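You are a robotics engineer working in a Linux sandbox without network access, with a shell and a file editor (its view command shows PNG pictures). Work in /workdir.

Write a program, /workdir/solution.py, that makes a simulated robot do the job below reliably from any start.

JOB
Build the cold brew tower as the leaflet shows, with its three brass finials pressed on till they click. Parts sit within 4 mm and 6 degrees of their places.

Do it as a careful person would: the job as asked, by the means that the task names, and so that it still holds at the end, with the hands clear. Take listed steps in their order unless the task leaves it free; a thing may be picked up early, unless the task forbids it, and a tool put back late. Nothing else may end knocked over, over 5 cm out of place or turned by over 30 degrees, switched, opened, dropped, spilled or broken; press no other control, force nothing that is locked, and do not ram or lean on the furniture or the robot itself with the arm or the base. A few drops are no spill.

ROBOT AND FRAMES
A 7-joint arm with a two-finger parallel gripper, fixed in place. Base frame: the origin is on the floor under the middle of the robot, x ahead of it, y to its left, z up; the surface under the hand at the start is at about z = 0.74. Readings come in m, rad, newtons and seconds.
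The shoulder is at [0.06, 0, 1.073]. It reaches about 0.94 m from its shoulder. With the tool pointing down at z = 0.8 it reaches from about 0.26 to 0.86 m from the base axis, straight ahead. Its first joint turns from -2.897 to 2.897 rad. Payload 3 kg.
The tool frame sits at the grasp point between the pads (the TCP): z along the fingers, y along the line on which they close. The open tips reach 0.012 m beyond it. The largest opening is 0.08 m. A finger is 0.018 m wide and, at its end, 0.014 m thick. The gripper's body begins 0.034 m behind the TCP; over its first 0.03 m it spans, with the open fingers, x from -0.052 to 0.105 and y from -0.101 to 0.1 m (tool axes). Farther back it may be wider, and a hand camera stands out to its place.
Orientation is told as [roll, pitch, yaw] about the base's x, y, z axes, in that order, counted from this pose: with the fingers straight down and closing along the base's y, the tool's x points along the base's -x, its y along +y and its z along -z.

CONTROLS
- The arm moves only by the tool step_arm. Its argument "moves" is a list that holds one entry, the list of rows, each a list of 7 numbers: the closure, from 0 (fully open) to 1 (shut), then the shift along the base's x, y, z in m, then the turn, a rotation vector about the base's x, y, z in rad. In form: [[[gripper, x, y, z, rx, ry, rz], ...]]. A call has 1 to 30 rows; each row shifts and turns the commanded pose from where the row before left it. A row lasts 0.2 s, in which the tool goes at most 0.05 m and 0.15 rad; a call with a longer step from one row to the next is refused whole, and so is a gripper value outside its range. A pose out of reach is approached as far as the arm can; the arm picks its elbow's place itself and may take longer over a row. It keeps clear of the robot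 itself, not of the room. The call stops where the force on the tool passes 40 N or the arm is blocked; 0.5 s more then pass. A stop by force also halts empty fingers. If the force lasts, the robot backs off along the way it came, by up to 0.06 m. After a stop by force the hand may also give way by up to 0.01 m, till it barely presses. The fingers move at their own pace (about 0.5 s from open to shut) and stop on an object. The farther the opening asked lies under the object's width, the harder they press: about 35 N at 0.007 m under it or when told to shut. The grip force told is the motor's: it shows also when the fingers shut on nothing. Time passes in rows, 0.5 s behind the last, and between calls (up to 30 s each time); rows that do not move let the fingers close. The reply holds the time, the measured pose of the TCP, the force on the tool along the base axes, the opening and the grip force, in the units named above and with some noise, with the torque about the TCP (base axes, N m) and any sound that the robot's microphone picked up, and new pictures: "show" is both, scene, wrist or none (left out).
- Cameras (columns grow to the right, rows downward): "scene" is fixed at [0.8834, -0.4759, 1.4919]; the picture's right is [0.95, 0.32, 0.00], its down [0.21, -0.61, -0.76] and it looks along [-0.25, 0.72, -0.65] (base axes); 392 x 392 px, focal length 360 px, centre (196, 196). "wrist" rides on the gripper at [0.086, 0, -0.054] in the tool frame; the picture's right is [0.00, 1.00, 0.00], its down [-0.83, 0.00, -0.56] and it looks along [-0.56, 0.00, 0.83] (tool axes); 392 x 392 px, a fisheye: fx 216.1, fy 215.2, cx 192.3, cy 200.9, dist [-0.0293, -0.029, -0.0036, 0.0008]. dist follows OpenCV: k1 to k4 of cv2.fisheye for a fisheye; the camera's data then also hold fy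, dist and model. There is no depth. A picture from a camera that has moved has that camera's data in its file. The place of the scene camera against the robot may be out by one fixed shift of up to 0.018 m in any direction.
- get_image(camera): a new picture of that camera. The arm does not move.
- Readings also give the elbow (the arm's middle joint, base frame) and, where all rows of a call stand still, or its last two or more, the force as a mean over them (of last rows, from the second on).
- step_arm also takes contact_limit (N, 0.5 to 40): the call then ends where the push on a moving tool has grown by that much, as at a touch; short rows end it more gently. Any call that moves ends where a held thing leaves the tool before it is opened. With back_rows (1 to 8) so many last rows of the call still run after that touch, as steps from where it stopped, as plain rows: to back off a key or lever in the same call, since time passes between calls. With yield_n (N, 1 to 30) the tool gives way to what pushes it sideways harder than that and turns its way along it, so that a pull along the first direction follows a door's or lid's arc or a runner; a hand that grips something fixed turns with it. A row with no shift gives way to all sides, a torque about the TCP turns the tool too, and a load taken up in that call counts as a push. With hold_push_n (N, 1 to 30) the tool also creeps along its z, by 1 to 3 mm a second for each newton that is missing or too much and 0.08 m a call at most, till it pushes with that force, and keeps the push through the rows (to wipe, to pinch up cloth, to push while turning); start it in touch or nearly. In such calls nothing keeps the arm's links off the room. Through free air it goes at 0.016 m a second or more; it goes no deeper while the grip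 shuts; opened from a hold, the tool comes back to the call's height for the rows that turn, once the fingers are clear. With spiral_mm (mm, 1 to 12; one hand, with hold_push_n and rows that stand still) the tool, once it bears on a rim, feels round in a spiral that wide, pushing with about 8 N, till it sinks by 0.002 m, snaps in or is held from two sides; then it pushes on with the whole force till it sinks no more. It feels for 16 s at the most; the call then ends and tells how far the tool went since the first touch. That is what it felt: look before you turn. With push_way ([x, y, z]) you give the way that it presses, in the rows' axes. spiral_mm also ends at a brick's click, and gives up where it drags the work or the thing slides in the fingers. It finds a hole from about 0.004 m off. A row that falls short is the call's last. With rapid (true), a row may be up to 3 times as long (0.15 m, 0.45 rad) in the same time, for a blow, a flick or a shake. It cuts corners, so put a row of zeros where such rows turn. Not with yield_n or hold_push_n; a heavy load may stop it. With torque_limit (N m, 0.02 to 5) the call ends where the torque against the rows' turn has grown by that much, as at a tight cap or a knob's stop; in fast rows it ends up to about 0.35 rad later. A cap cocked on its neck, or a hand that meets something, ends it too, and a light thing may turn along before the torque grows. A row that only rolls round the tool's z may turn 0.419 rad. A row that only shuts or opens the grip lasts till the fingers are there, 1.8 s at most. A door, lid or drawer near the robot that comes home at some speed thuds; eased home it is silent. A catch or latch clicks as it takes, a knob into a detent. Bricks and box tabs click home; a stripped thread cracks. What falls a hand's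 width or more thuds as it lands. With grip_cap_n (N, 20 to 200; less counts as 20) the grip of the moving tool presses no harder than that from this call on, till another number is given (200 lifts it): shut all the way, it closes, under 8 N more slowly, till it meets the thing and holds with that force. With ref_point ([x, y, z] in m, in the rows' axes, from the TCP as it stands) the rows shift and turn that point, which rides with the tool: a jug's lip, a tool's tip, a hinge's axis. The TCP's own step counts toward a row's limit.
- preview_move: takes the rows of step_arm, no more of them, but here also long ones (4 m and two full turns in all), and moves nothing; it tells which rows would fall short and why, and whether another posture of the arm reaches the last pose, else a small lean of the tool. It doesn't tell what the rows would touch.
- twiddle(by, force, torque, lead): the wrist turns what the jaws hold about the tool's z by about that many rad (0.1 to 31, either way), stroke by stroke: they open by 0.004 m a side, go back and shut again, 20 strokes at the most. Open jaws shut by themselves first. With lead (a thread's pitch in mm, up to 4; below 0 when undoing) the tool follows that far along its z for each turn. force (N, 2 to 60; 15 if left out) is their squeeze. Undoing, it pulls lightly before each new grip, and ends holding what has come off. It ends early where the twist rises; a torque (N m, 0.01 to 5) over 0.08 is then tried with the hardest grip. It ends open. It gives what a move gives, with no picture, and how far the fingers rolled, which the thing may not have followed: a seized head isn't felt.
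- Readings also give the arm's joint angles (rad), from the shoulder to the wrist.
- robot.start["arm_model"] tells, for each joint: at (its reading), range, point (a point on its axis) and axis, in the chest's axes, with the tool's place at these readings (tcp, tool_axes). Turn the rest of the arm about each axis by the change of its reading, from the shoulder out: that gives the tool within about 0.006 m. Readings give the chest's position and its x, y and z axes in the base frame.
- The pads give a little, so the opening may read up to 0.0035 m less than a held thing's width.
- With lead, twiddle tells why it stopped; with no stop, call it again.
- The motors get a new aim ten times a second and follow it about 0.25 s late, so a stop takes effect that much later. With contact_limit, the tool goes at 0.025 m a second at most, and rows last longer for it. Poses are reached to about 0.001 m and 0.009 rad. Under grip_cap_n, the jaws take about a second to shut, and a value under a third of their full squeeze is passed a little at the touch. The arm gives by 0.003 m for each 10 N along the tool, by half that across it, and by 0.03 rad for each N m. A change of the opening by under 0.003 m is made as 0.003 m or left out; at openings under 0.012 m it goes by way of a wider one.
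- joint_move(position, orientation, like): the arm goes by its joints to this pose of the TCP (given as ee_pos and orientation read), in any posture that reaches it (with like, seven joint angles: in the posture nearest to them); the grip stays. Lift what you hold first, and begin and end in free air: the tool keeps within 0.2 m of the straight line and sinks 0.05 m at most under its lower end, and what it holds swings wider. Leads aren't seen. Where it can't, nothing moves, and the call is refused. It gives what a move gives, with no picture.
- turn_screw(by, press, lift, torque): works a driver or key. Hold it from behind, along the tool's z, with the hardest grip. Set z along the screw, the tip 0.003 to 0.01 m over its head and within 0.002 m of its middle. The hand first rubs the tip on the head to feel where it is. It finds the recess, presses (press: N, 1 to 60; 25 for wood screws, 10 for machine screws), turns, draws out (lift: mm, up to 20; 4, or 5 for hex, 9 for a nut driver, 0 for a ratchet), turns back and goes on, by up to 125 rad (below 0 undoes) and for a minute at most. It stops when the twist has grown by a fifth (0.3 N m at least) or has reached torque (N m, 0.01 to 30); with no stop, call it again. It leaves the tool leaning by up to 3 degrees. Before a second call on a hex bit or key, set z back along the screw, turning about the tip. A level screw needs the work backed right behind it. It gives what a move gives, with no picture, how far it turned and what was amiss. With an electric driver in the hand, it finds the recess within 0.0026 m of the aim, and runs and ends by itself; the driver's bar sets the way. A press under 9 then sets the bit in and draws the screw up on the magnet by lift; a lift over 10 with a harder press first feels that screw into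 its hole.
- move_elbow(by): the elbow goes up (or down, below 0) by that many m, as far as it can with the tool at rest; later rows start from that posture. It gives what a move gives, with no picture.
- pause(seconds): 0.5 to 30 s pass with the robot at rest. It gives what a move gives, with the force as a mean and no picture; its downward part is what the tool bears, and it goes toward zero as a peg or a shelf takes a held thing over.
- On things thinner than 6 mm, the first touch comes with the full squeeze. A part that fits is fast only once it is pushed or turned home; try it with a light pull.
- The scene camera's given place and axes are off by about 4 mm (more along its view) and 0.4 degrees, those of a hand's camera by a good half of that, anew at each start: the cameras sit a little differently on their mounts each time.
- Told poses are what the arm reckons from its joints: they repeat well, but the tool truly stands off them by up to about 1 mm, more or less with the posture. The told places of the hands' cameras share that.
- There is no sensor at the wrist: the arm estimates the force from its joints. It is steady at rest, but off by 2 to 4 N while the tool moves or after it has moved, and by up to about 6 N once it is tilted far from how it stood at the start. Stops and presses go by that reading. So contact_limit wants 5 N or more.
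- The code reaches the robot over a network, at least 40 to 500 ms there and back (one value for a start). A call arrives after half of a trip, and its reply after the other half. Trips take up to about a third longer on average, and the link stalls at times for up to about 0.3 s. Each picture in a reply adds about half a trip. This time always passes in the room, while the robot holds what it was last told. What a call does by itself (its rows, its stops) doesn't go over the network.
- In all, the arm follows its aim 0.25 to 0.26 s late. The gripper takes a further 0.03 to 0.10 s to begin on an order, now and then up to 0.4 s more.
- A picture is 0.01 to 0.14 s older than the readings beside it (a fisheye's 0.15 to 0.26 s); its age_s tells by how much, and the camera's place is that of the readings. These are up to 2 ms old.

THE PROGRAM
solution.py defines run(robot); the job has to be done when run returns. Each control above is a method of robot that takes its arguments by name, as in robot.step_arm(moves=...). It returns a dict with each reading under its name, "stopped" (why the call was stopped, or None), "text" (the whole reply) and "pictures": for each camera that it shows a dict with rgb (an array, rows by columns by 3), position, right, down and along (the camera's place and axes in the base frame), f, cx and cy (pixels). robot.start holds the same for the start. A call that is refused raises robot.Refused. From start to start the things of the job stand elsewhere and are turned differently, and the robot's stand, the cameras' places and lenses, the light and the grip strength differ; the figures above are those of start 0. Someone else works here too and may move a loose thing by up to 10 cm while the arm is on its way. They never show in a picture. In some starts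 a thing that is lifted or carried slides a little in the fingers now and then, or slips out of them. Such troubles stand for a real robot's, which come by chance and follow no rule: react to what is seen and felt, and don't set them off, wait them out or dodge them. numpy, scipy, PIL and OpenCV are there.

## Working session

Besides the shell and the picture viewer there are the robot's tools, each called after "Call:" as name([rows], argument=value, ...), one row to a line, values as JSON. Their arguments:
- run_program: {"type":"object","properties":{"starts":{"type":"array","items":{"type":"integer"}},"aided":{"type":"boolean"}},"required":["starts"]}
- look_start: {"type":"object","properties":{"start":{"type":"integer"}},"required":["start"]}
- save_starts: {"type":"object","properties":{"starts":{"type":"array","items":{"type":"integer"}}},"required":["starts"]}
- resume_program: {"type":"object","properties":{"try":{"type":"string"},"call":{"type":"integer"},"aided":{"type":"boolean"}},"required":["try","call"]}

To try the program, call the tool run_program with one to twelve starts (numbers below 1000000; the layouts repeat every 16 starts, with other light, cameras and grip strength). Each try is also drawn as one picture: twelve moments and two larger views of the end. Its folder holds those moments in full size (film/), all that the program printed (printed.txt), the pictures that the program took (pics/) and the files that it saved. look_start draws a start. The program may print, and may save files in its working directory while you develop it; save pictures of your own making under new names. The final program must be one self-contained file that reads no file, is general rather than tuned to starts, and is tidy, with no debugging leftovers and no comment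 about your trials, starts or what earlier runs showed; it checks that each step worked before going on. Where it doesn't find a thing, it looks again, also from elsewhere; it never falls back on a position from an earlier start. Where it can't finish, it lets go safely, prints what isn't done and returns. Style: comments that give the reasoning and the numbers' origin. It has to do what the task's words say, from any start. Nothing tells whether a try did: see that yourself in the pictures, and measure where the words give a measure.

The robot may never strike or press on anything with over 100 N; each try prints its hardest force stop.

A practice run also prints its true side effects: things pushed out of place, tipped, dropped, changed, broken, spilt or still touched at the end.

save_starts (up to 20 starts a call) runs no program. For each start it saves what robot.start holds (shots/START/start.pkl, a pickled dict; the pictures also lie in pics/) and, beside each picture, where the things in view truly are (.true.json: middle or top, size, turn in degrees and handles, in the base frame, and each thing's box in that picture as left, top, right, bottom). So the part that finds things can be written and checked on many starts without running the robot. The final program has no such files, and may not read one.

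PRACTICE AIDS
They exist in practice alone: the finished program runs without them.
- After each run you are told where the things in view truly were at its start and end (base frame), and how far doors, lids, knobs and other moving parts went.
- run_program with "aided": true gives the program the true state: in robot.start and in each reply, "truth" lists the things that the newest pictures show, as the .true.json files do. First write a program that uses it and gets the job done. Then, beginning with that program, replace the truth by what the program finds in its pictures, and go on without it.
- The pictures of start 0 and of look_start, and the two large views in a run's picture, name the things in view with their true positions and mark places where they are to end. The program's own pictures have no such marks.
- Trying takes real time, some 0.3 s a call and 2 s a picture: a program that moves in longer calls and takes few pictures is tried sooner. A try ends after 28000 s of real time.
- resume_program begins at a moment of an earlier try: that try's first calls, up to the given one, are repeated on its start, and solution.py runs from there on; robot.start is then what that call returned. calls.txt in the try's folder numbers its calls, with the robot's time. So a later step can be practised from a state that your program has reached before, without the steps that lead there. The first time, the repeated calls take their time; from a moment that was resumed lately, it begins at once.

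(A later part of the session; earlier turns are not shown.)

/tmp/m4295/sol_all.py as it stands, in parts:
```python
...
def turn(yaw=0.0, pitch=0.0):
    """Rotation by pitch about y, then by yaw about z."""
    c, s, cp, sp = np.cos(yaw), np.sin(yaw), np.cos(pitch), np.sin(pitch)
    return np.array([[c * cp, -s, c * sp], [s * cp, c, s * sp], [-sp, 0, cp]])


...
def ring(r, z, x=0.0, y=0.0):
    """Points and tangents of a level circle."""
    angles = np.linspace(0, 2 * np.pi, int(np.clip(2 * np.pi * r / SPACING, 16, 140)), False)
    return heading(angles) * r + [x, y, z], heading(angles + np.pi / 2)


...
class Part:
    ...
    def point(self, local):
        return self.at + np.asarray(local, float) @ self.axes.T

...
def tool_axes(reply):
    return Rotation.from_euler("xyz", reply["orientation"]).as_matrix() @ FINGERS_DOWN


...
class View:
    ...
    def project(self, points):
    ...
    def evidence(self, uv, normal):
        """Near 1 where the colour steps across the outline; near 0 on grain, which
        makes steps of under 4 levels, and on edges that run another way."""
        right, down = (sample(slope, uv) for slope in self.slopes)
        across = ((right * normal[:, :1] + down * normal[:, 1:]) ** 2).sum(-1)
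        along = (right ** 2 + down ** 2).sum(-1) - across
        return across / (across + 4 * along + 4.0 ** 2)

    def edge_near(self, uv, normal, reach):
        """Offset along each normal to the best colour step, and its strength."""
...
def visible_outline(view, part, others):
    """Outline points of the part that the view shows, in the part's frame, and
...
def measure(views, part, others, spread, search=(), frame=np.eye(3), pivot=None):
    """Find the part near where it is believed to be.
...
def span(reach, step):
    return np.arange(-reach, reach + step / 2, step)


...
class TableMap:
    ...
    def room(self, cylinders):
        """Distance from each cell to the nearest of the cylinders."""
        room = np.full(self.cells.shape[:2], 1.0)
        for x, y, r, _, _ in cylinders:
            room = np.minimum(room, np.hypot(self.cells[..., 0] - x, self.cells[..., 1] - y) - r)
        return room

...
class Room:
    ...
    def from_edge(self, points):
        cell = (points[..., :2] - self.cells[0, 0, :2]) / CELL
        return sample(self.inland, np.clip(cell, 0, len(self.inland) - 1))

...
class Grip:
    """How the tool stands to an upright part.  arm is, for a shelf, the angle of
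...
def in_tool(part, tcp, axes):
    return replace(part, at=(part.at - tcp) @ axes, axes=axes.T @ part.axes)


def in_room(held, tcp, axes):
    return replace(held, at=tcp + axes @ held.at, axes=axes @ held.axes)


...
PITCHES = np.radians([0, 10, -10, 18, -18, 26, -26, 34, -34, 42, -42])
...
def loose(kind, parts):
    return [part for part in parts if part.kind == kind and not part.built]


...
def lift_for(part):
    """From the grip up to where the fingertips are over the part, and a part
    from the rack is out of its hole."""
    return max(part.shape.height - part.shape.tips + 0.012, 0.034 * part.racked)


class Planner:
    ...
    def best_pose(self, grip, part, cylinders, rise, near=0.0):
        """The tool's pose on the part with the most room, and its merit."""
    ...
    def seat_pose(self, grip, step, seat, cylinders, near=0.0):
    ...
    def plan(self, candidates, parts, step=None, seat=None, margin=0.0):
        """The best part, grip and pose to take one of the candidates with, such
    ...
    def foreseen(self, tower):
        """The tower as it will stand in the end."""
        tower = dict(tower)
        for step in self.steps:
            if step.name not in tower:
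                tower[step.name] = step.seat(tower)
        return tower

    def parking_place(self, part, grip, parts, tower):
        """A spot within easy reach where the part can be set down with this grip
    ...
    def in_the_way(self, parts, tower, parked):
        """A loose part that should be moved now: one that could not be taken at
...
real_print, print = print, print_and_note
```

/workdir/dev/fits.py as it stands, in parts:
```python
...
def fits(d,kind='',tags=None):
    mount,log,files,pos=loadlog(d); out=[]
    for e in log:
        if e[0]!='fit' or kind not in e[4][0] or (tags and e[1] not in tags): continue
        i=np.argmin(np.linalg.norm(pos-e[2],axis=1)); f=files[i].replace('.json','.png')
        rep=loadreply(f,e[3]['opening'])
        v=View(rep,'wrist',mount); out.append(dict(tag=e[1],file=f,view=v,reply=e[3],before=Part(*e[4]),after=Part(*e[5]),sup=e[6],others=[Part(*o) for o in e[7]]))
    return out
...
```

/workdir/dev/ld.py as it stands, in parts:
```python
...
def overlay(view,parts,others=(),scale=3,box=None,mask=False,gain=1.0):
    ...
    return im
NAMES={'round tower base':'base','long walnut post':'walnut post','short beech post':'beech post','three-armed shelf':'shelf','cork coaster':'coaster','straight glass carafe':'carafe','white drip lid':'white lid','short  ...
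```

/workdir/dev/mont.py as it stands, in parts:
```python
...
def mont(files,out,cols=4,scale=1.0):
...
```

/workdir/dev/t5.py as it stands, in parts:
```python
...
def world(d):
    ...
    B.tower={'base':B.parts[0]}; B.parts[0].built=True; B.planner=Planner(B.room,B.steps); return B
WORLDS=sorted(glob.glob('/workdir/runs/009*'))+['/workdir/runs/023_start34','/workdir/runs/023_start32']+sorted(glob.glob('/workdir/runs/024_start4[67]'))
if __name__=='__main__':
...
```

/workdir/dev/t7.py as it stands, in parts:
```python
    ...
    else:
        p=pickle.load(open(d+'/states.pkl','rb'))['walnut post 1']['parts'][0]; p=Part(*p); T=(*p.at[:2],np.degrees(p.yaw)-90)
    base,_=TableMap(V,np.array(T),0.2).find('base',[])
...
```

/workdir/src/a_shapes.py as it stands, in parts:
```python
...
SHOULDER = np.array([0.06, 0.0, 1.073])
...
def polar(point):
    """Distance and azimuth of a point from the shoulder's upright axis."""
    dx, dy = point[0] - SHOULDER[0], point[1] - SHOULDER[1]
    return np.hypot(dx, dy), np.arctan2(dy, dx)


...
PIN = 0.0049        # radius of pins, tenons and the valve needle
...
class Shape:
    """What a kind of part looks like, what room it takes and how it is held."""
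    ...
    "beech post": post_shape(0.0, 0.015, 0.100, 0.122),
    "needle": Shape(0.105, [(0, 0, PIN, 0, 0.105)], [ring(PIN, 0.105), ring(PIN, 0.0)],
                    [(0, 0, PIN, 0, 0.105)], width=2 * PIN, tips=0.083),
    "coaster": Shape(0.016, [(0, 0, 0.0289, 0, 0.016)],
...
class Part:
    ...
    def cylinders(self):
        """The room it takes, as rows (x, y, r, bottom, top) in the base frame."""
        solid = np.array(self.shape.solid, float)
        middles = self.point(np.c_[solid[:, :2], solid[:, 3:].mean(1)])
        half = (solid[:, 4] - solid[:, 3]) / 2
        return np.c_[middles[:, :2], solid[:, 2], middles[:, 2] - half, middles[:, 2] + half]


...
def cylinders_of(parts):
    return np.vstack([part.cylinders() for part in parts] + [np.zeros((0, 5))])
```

View /tmp/f.png

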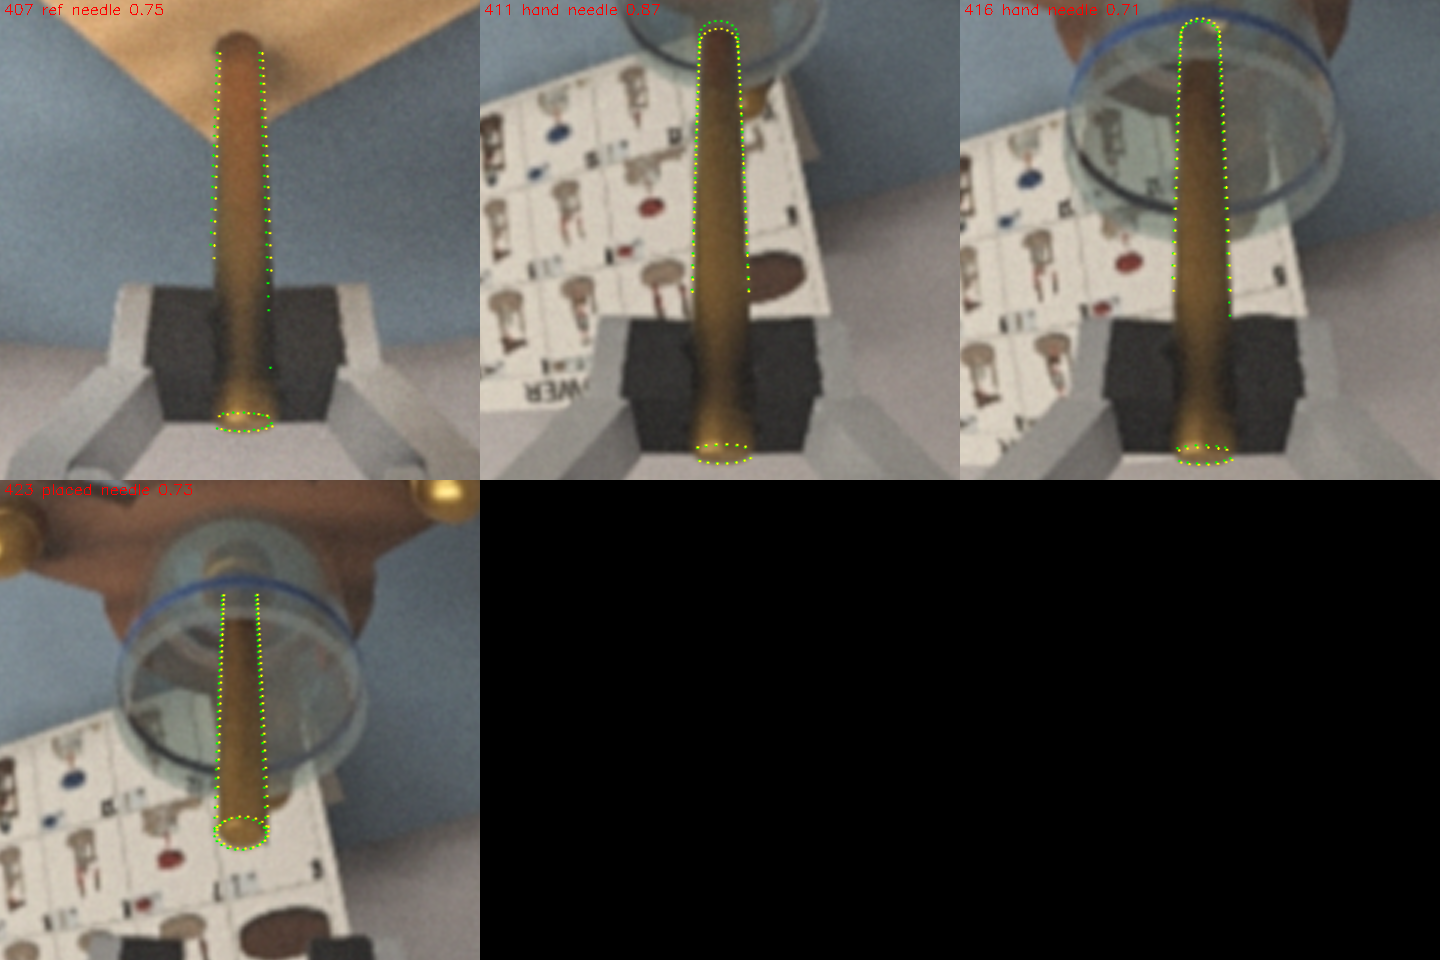

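```bash
cd /workdir && grep -n -i "filter" runs/023_start33/notes.txt 2>/dev/null | head -0; grep -n -A22 "=== filter" runs/023_start33/printed.txt | cut -c1-150 | head -30; python3 - <<'E'
import sys; sys.path.insert(0,'dev')
from ld import *
ims=[]
for f,(x,y,w) in (('022_start24/pics/446',(192,170,60)),('023_start32/pics/411',(192,170,60)),('023_start35/pics/409',(192,170,60)),('023_start33/pics/223',(192,240,200)),('023_start33/pics/226',(192,240,200)),('023_start33/pics/233',(192,240,200))):
    im=cv2.imread('runs/'+f+'_wrist.png').astype(np.float32); c=im[y-w//2:y+w//2,x-w//2:x+w//2]; c=(c*240/np.percentile(c,99)).clip(0,255).astype(np.uint8)
    ims.append(cv2.resize(c,(420,420),interpolation=cv2.INTER_CUBIC))
mont(ims,'/tmp/f.png',3)
E
```

```text
165:  464 === filter (call 183)
166-  464 plan filter r 0.75 twist 0.00 pitch 0.00
167-  469   locate filter        sup 0.73 d [-0.4 -0.6 -0.1] [0. 0. 0.]
168-  469   beside blue lid      sup 0.71 d [ 0.5  0.8 -0.3] [0. 0. 0.]
169-  475 gripped filter 0.0073 23.1 servo 0.3
170-  475   ref    filter        sup 0.72 d [ 0.  -1.   0.3] [-0. -1. -0.]
171-  483   hand   filter        sup 0.44 d [-9.3 -0.5 -1.6] [  0. 133.   0.]
172-  483   hover  grounds glass sup 0.53 d [-0.  -0.3  0.3] [0. 0. 0.]
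173-  486 miss [-0.486 -0.311 53.701] servo 1.2 0.6
174-  489 down stopped in row 9:  [ 0.114  0.389 33.801] [0.2, -1.4, 0.7]
175-  489   touch  filter        sup 0.35 d [-0.1 -0.9 -1.1] [0. 8. 0.]
176-  492   hand   filter        sup 0.52 d [-8.3 -0.9 -4.7] [  0. 117.  -0.]
177-  492 SLID [ 8.25  -0.847  4.755] 0.2646105
178-  492   hover  grounds glass sup 0.54 d [0.2 0.2 0.4] [0. 0. 0.]
179-  496 miss [ 0.068 -0.069 54.192] servo 0.8 0.8 0.1
180-  498 down  [-0.008  0.161 28.689] [0.7, -0.7, 0.8]
181-  499   hand   filter        sup 0.42 d [-2.1 -0.4  0.2] [ 0. 24.  0.]
182-  499   hover  grounds glass sup 0.55 d [ 0.7 -0.2  0.6] [0. 0. 0.]
183-filter: stopped in row 3: the force on the tool changed by as much as was asked; the commanded pose now lies on the row's line, as far along as th
184-  506   hand   filter        sup 0.39 d [-14.   -0.1 -10.7] [  0. 183.  -0.]
185-  508 miss [-0.981  0.521  3.686]
186-  510 down  [-0.947  0.175 -6.013] [-1.1, -0.7, 2.5]
187-  511   touch  filter        sup 0.26 d [ 0.2  0.1 -1.1] [-0. -1. -0.]
```

View /tmp/f.png

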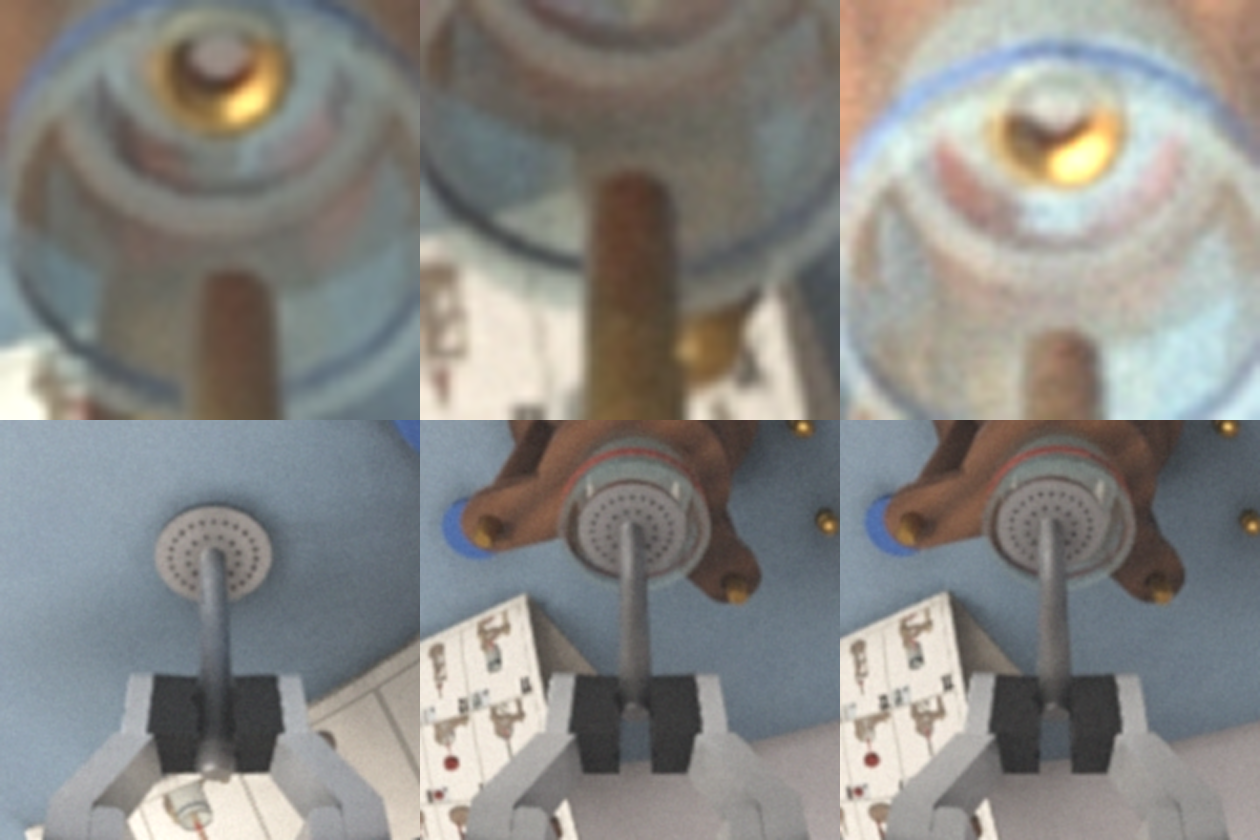

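```bash
cd /workdir && cat > dev/t9.py <<'E'
from fits import *
def held_views(d,kind):
    F=fits(d,kind,['ref','hand']); out=[]; first=None; n=0
    for f in F:
        r=f['reply']; tcp=np.array(r['ee_pos']); ax=tool_axes(r)
        if f['tag']=='ref': first=in_tool(f['before'],tcp,ax); n=0
        elif n==0:
            n=1; h=replace(first,at=np.array([first.at[0],in_tool(f['after'],tcp,ax).at[1],first.at[2]])); out.append((f['view'],in_room(h,tcp,ax),f['file']))
    return out
for kind,R,Z in (('needle',(.0035,.0042,.0049),span(.006,.001)+.003),('walnut post',(.004,.0049),span(.006,.001)+.003),('walnut post',(.0085,.0094),span(.006,.001)+.016),('beech post',(.0085,.0094),span(.006,.001)+.003)):
    V=sum([held_views('runs/'+d,kind) for d in ('022_start24','023_start32','023_start33','023_start34','023_start35')],[])
    print(kind,len(V),'z',Z*1e3)
    for r in R:
        row=[]
        for z in Z:
            e=[]
            for v,p,_ in V:
                pts,t=ring(r,z); eye=(v.eye-p.at)@p.axes; k=(pts[:,:2]@eye[:2])>0.3*r*np.hypot(*eye[:2])
                uv=v.project(p.point(pts[k])); al=v.project(p.point(pts[k]+1e-4*t[k]))-uv; n=al[:,::-1]*[1,-1]/np.linalg.norm(al,axis=1,keepdims=True)
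                e.append(v.evidence(uv,n).mean())
            row.append(np.mean(e))
        print('  r',r,np.round(row,2))
E
python3 dev/t9.py; python3 dev/fits.py runs/023_start32 post hand 130 0:6
```

```text
needle 3 z [-3. -2. -1.  0.  1.  2.  3.  4.  5.  6.  7.  8.  9.]
  r 0.0035 [0.35 0.53 0.72 0.83 0.9  0.91 0.83 0.65 0.43 0.3  0.23 0.22 0.22]
  r 0.0042 [0.26 0.36 0.57 0.78 0.89 0.91 0.86 0.76 0.59 0.41 0.3  0.24 0.23]
  r 0.0049 [0.23 0.23 0.32 0.49 0.75 0.85 0.84 0.77 0.66 0.53 0.37 0.28 0.22]
walnut post 12 z [-3. -2. -1.  0.  1.  2.  3.  4.  5.  6.  7.  8.  9.]
  r 0.004 [0.33 0.36 0.38 0.41 0.41 0.37 0.33 0.29 0.25 0.22 0.19 0.16 0.14]
  r 0.0049 [0.2  0.27 0.33 0.38 0.41 0.42 0.4  0.37 0.32 0.28 0.24 0.21 0.18]
walnut post 12 z [10. 11. 12. 13. 14. 15. 16. 17. 18. 19. 20. 21. 22.]
  r 0.0085 [0.37 0.38 0.38 0.36 0.35 0.32 0.28 0.23 0.19 0.17 0.16 0.16 0.16]
  r 0.0094 [0.3  0.33 0.35 0.37 0.37 0.36 0.35 0.32 0.27 0.23 0.19 0.18 0.17]
beech post 9 z [-3. -2. -1.  0.  1.  2.  3.  4.  5.  6.  7.  8.  9.]
  r 0.0085 [0.31 0.31 0.31 0.32 0.3  0.26 0.22 0.2  0.2  0.2  0.23 0.3  0.43]
  r 0.0094 [0.28 0.3  0.31 0.33 0.33 0.33 0.31 0.27 0.23 0.22 0.22 0.23 0.25]
6
```

View /tmp/f.png

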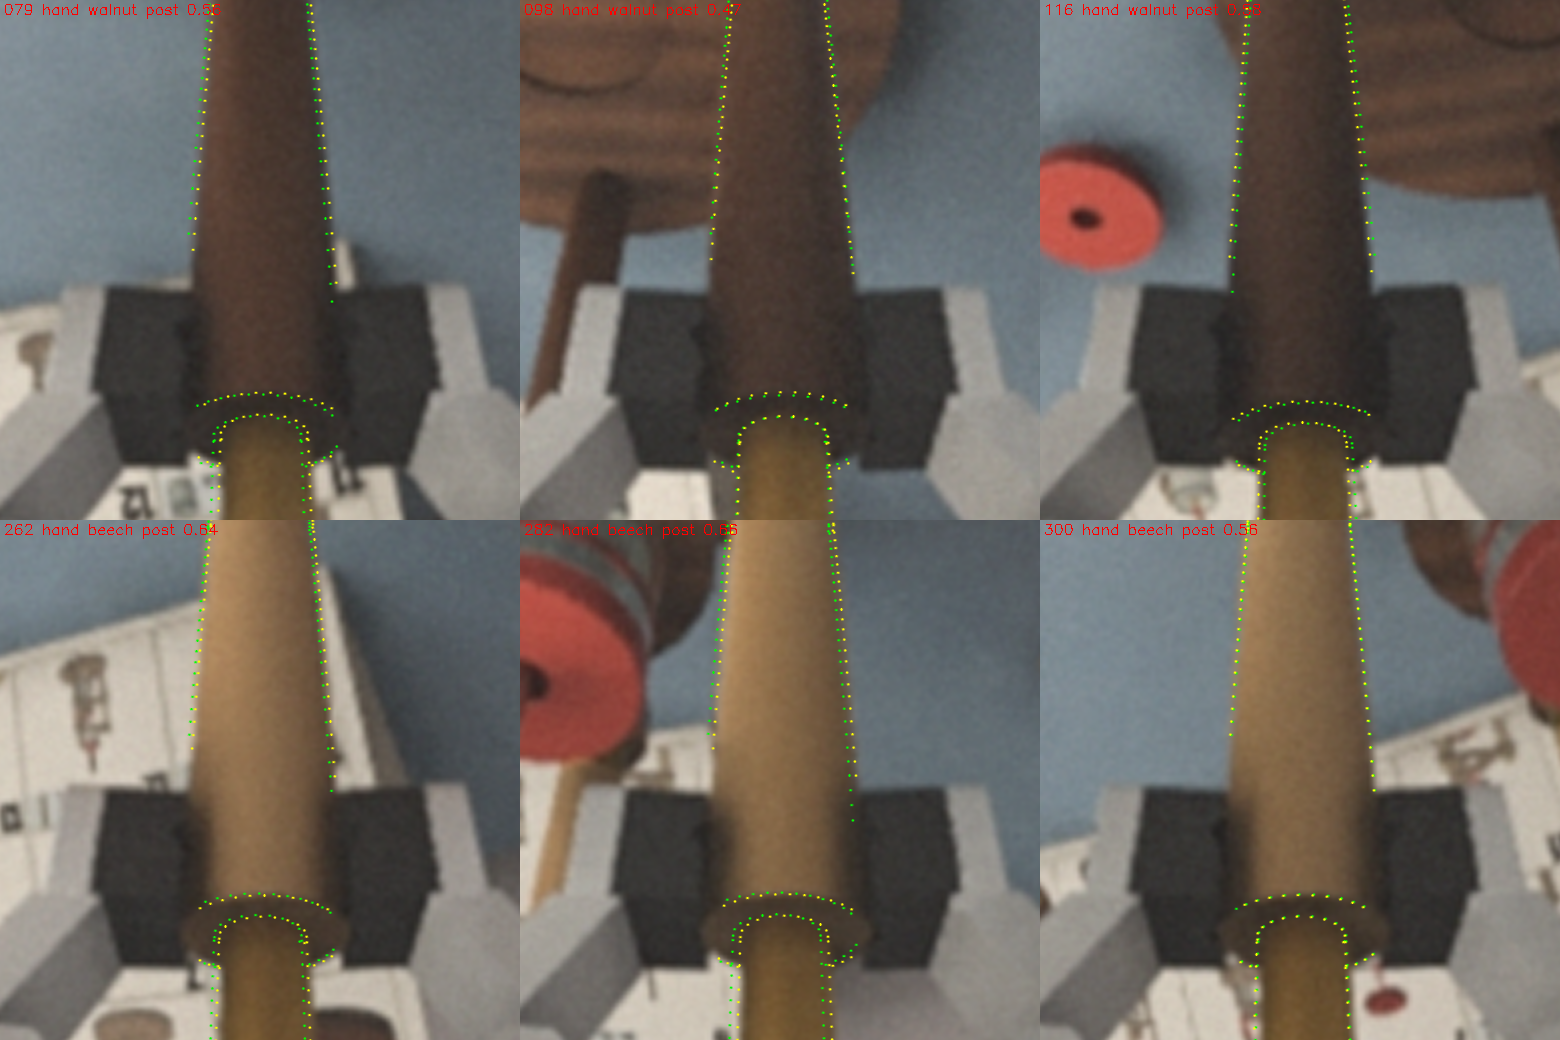

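```bash
cd /workdir && python3 - <<'E'
p='src/a_shapes.py'; s=open(p).read()
s=s.replace('''[ring(PIN, 0.105), ring(PIN, 0.0)],
                    [(0, 0, PIN, 0, 0.105)], width''','''[ring(PIN, 0.105), ring(PIN, 0.0023)],
                    [(0, 0, PIN, 0.0023, 0.105)], width''')
s=s.replace('''"needle": Shape(0.105, [(0, 0, PIN, 0, 0.105)]''','''"needle": Shape(0.105, [(0, 0, PIN, 0.0023, 0.105), (0, 0, 0.003, 0, 0.105)]''')
open(p,'w').write(s)
E
python3 dev/t8.py needle runs/022_start24 runs/023_start3[2-5] 2>&1 | cut -c1-200
cat > dev/topview.py <<'E'
from ld import *
def topview(B,path='/tmp/f.png',poses=(),s=900):
    im=np.full((1000,1000,3),255,np.uint8); P=lambda p:(int(700-p[1]*s*0.75+0),int(900-p[0]*s*0.75-100))
    c=B.room.cells[::3,::3].reshape(-1,3); k=B.room.from_edge(c)>0
    for p in c[k]: cv2.circle(im,P(p),2,(235,225,215),-1)
    if B.room.leaflet is not None:
        L=B.room.leaflet; q=L.point([[0,-.21,0],[0,.21,0],[.15,.21,0],[.15,-.21,0]]); cv2.polylines(im,[np.array([P(x) for x in q])],True,(0,0,0))
    for p in B.parts:
        for x,y,r,a,b in p.cylinders(): cv2.circle(im,P((x,y)),int(r*s*.75),(0,0,200) if p.built else (0,100,0),1)
        cv2.putText(im,p.kind[:7],P(p.at),0,.35,(0,0,0))
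    for r in (.4,.6,.8): cv2.circle(im,P(SHOULDER),int(r*s*.75),(200,200,200))
    cv2.imwrite(path,im)
E
cd dev && python3 - <<'E'
from t5 import *
from topview import topview
B=world('/workdir/runs/009_start23'); P=B.planner; topview(B)
print([(p.kind,np.round(polar(p.at),2)) for p in B.parts if p.kind in('finial','base')])
for _ in range(10):
    p=P.in_the_way(B.parts,B.tower,B.parked)
    if p is None: break
    _,g,pose=P.plan([p],B.parts); spot=P.parking_place(p,g,B.parts,B.tower); print('PARK',p.kind,np.round(polar(p.at),2),np.round(polar(spot.at),2)); B.parts.remove(p); B.parts.append(spot); B.parked.append(spot)
for p in loose('finial',B.parts): print(np.round(polar(p.at),2),P.plan([p],B.parts) is not None)
seats=P.foreseen(B.tower); cyl=cylinders_of([v for k,v in seats.items() if k not in('finial 3','water glass','needle','blue lid')])
st=[s for s in P.steps if s.name=='finial 3'][0]; print(polar(seats['finial 3'].at))
for pitch in PITCHES: print(round(np.degrees(pitch)),P.seat_pose(Grip('finial',pitch),st,seats['finial 3'],cyl)[0],[round(P.best_pose(Grip('finial',pitch),p,np.vstack([cyl,cylinders_of(o for o in B.parts if o.kind in('rack','water glass','needle','blue lid'))]),lift_for(p))[0],4) for p in loose('finial',B.parts)])
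E
```

```text
start24 needle 443 ref 29 446:[23, 23, 21, 18] 449:[24, 24, 21, 29] MOVED(-7.5,0.0) 456:[14, 22, 10, 3] MOVED(-7.5,0.0)
start32 needle 407 ref 32 411:[44, 44, 40, 35] 416:[33, 33, 29, 30] 420:[16, 16, 14, 6]
start35 needle 406 ref 27 409:[27, 27, 22, 33] MOVED(-8.8,-0.4) 413:[31, 42, 26, 34] MOVED(-8.8,-0.4) 417:[22, 33, 19, 21] MOVED(-8.8,-0.4) 420:[28, 40, 24, 31] MOVED(-8.8,-0.4) 424:[23, 34, 18, 23] MTraceback (most recent call last):
  File "<stdin>", line 3, in <module>
  File "/workdir/dev/topview.py", line 4, in topview
    c=B.room.cells[::3,::3].reshape(-1,3); k=B.room.from_edge(c)>0
                                             ~~~~~~~~~~~~~~~~^^^
  File "/tmp/m4489/sol_all.py", line 767, in from_edge
    return sample(self.inland, np.clip(cell, 0, len(self.inland) - 1))
  File "/tmp/m4489/sol_all.py", line 312, in sample
    values = cv2.remap(image, grid if grid.ndim == 3 else grid[None], None, how)
cv2.error: OpenCV(4.12.0) /io/opencv/modules/imgproc/src/imgwarp.cpp:1713: error: (-215:Assertion failed) dst.cols < SHRT_MAX && dst.rows < SHRT_MAX && src.cols < SHRT_MAX && src.rows < SHRT_MAX in function 'remap'
```

View /tmp/f.png

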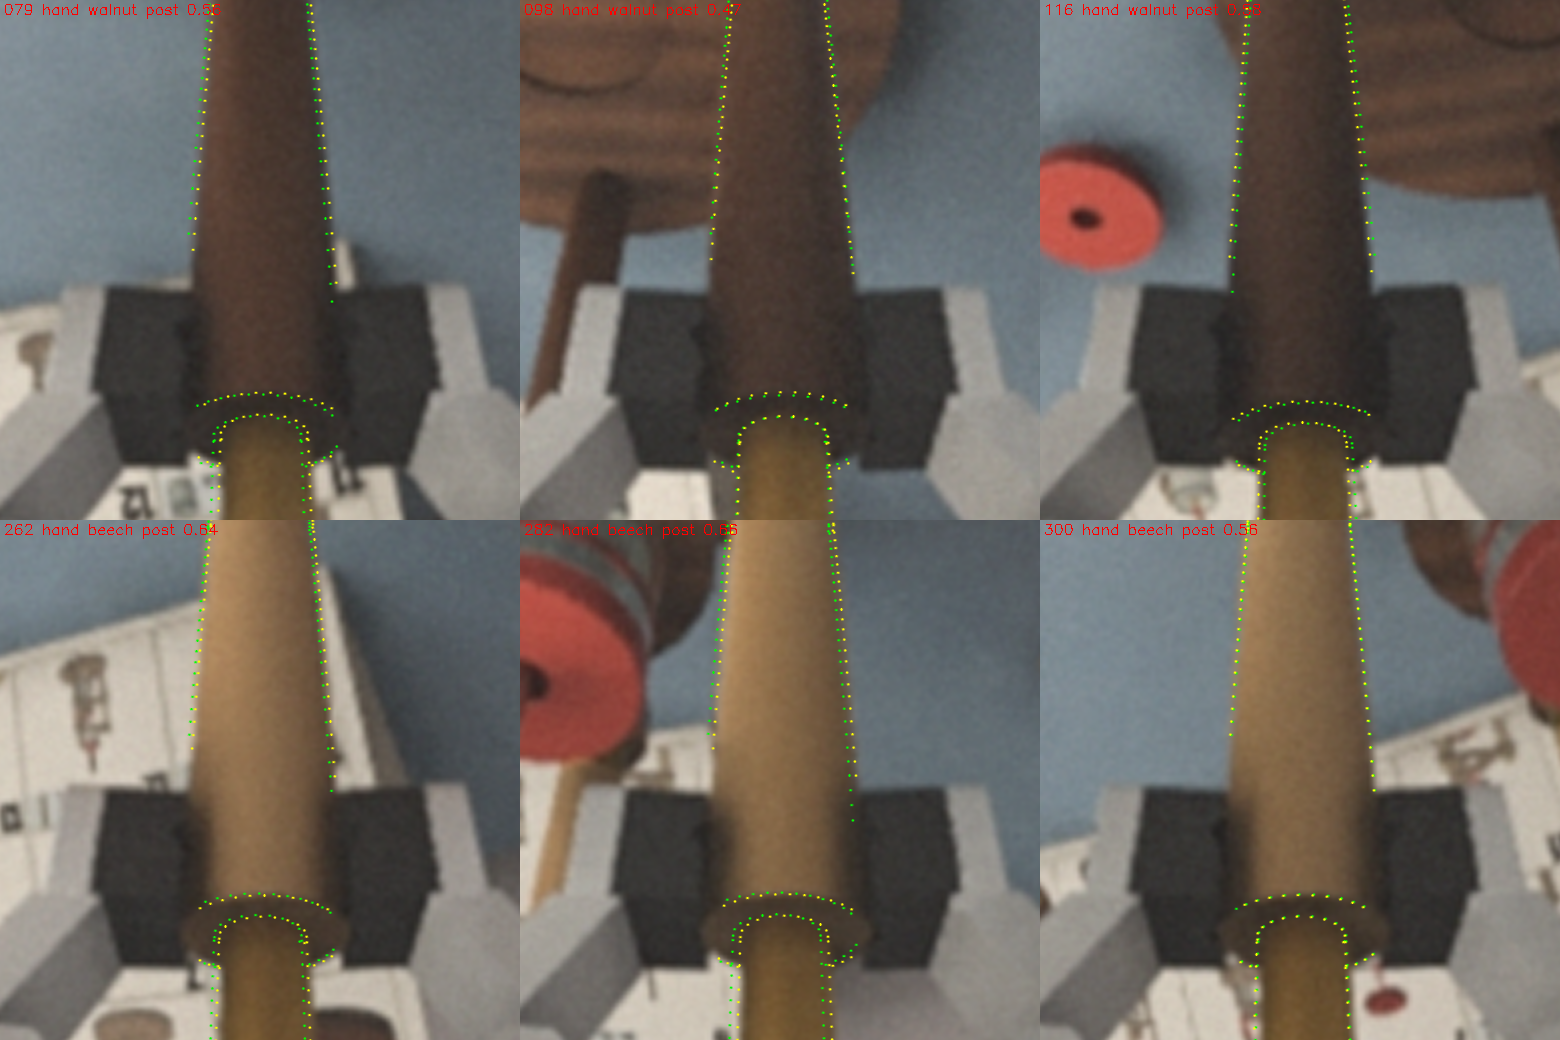

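```bash
cd /workdir && sed -i 's/cells\[::3,::3\]/cells[::5,::5]/' dev/topview.py && cd dev && python3 - <<'E'
from t9 import *
ims=[]
for d in ('023_start35','022_start24'):
  v,p,f=held_views('/workdir/runs/'+d,'needle')[0]
  lv=turn(p.yaw); tcp=p.point([0,0,.0957]); 
  yaw=np.arctan2(*(v.eye-tcp)[1::-1])+np.pi; lv=turn(yaw)
  for spread,search in (((.0003,.001,.0003,0,.002,0),()),((.001,.001,.01,0,.1,0),[(4,span(.3,.02))]),((.0003,.001,.0003,.02,.002,0),())):
    q,s=measure([v],p,[],spread,search,lv,tcp); n=len(visible_outline(v,q,[])[0]); print(d,'%.2f'%s,n,(q.at-p.at)@lv*1e3)
    pts,nr=visible_outline(v,q,[]); uv=v.project(q.point(pts)); o,st=v.edge_near(uv,nr,1.5); o=o*np.sign(nr[:,0]*(uv[:,0]-uv[:,0].mean()))
    w=np.abs(nr[:,0])>.95; print('   outward px by z',[(round(z,2),round(float(np.median(o[w&(abs(pts[:,2]-z)<.01)])),1)) for z in (.01,.03,.05,.07) if (w&(abs(pts[:,2]-z)<.01)).any()])
    ims.append(overlay(v,[q],scale=3,box=160,gain=1.4))
mont(ims,'/tmp/f.png',3)
E
```

```text
Traceback (most recent call last):
  File "<stdin>", line 1, in <module>
  File "/workdir/dev/t9.py", line 11, in <module>
    V=sum([held_views('runs/'+d,kind) for d in ('022_start24','023_start32','023_start33','023_start34','023_start35')],[])
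           ~~~~~~~~~~^^^^^^^^^^^^^^^^
  File "/workdir/dev/t9.py", line 3, in held_views
    F=fits(d,kind,['ref','hand']); out=[]; first=None; n=0
  File "/workdir/dev/fits.py", line 8, in fits
    mount,log,files,pos=loadlog(d); out=[]
                        ~~~~~~~^^^
  File "/workdir/dev/fits.py", line 4, in loadlog
    mount,log=pickle.load(open(d+'/log.pkl','rb'))
                          ~~~~^^^^^^^^^^^^^^^^^^^
FileNotFoundError: [Errno 2] No such file or directory: 'runs/022_start24/log.pkl'
```

View /tmp/f.png

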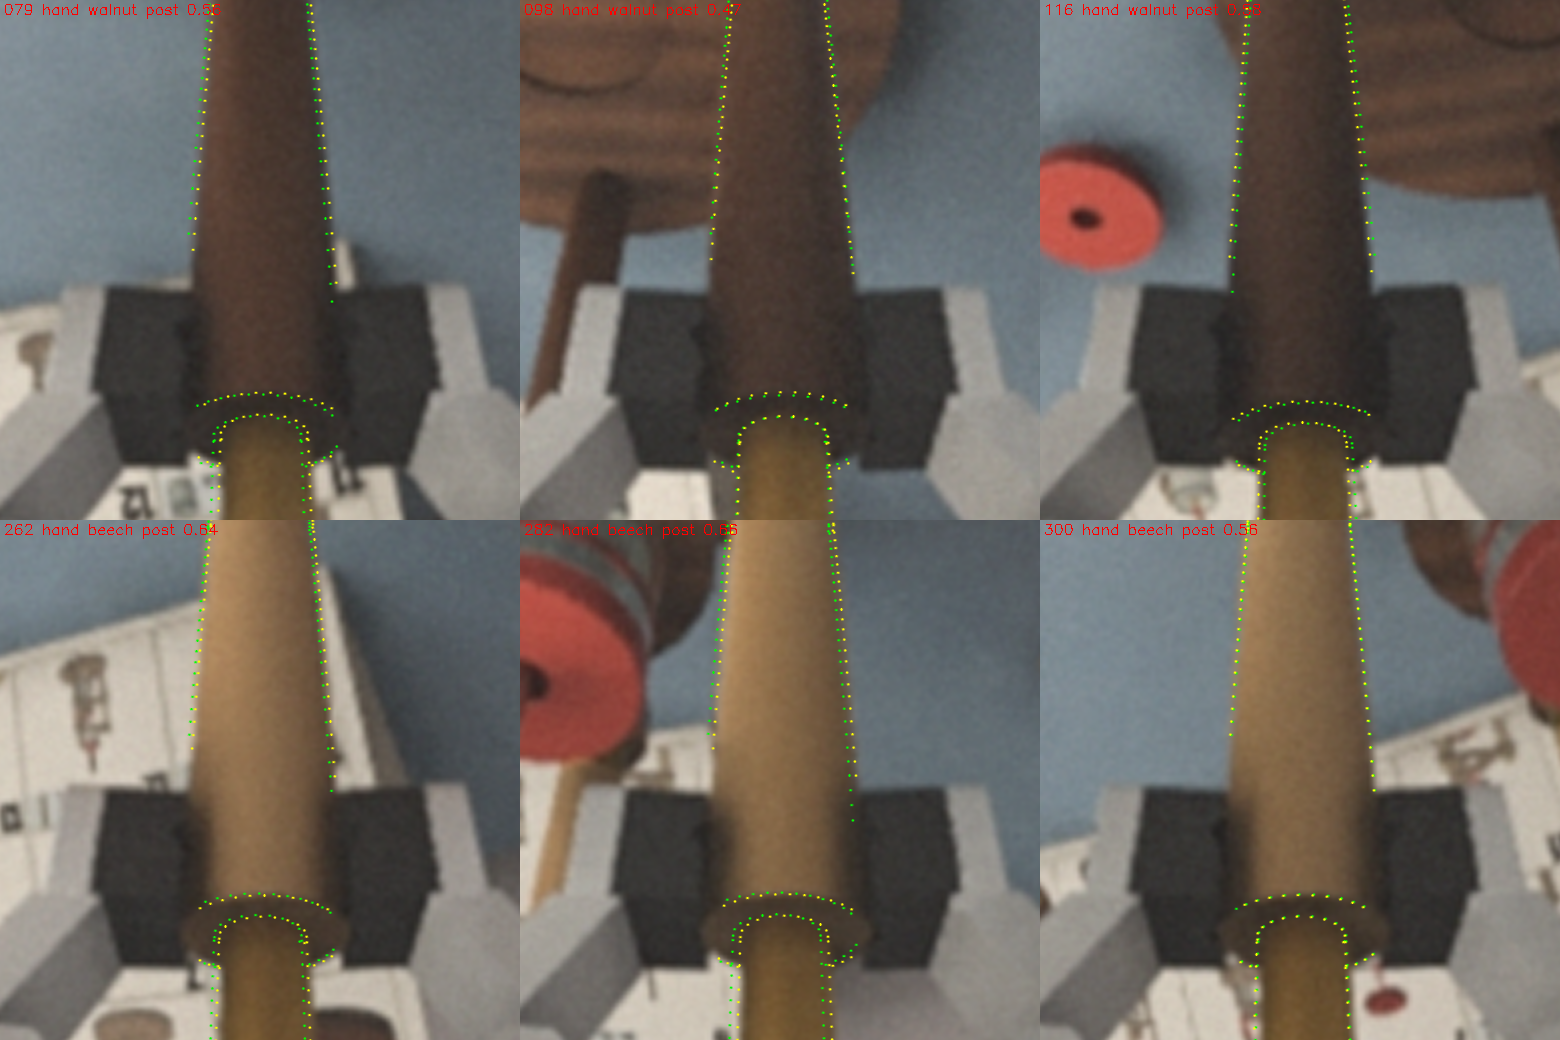

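```bash
cd /workdir && rm -f /tmp/f.png && sed -i 's/^for kind,R,Z in/if __name__=="__main__":\n  for kind,R,Z in/' dev/t9.py && python3 - <<'E'
import sys; sys.path.insert(0,'dev')
from t9 import *
ims=[]
for d in ('023_start35','022_start24'):
  v,p,f=held_views('/workdir/runs/'+d,'needle')[0]
  tcp=p.point([0,0,.0957]); 
  yaw=np.arctan2(*(v.eye-tcp)[1::-1])+np.pi; lv=turn(yaw)
  for spread,search in (((.0003,.001,.0003,0,.002,0),()),((.001,.001,.01,0,.1,0),[(4,span(.3,.02))]),((.0003,.001,.0003,.02,.002,0),())):
    q,s=measure([v],p,[],spread,search,lv,tcp); n=len(visible_outline(v,q,[])[0]); print(d,'%.2f'%s,n,(q.at-p.at)@lv*1e3)
    pts,nr=visible_outline(v,q,[]); uv=v.project(q.point(pts)); o,st=v.edge_near(uv,nr,1.5); o=o*np.sign(nr[:,0]*(uv[:,0]-uv[:,0].mean()))
    w=np.abs(nr[:,0])>.95; print('   outward px by z',[(round(z,2),round(float(np.median(o[w&(abs(pts[:,2]-z)<.01)])),1)) for z in (.01,.03,.05,.07) if (w&(abs(pts[:,2]-z)<.01)).any()])
    ims.append(overlay(v,[q],scale=3,box=160,gain=1.4))
mont(ims[:2]+ims[3:5],'/tmp/f.png',4)
E
```

```text
023_start35 0.51 81 [ 0.083 -0.296  0.036]
   outward px by z [(0.01, -0.7), (0.03, -0.3), (0.05, 0.2), (0.07, 0.1)]
023_start35 0.72 80 [8.766 0.014 0.569]
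   outward px by z [(0.01, -0.3), (0.03, -0.1), (0.05, -0.0), (0.07, -0.1)]
023_start35 0.55 81 [ 0.083 -0.546  0.062]
   outward px by z [(0.01, -0.7), (0.03, -0.0), (0.05, 0.4), (0.07, -0.0)]
022_start24 0.50 79 [0.122 0.009 0.102]
   outward px by z [(0.01, -0.2), (0.03, -0.7), (0.05, -0.3), (0.07, -0.0)]
022_start24 0.59 79 [1.617 0.013 0.231]
   outward px by z [(0.01, -0.4), (0.03, -0.5), (0.05, -0.2), (0.07, 0.2)]
022_start24 0.55 81 [ 0.078 -0.452  0.063]
   outward px by z [(0.01, 0.3), (0.03, -0.1), (0.05, -0.2), (0.07, -0.1)]
```

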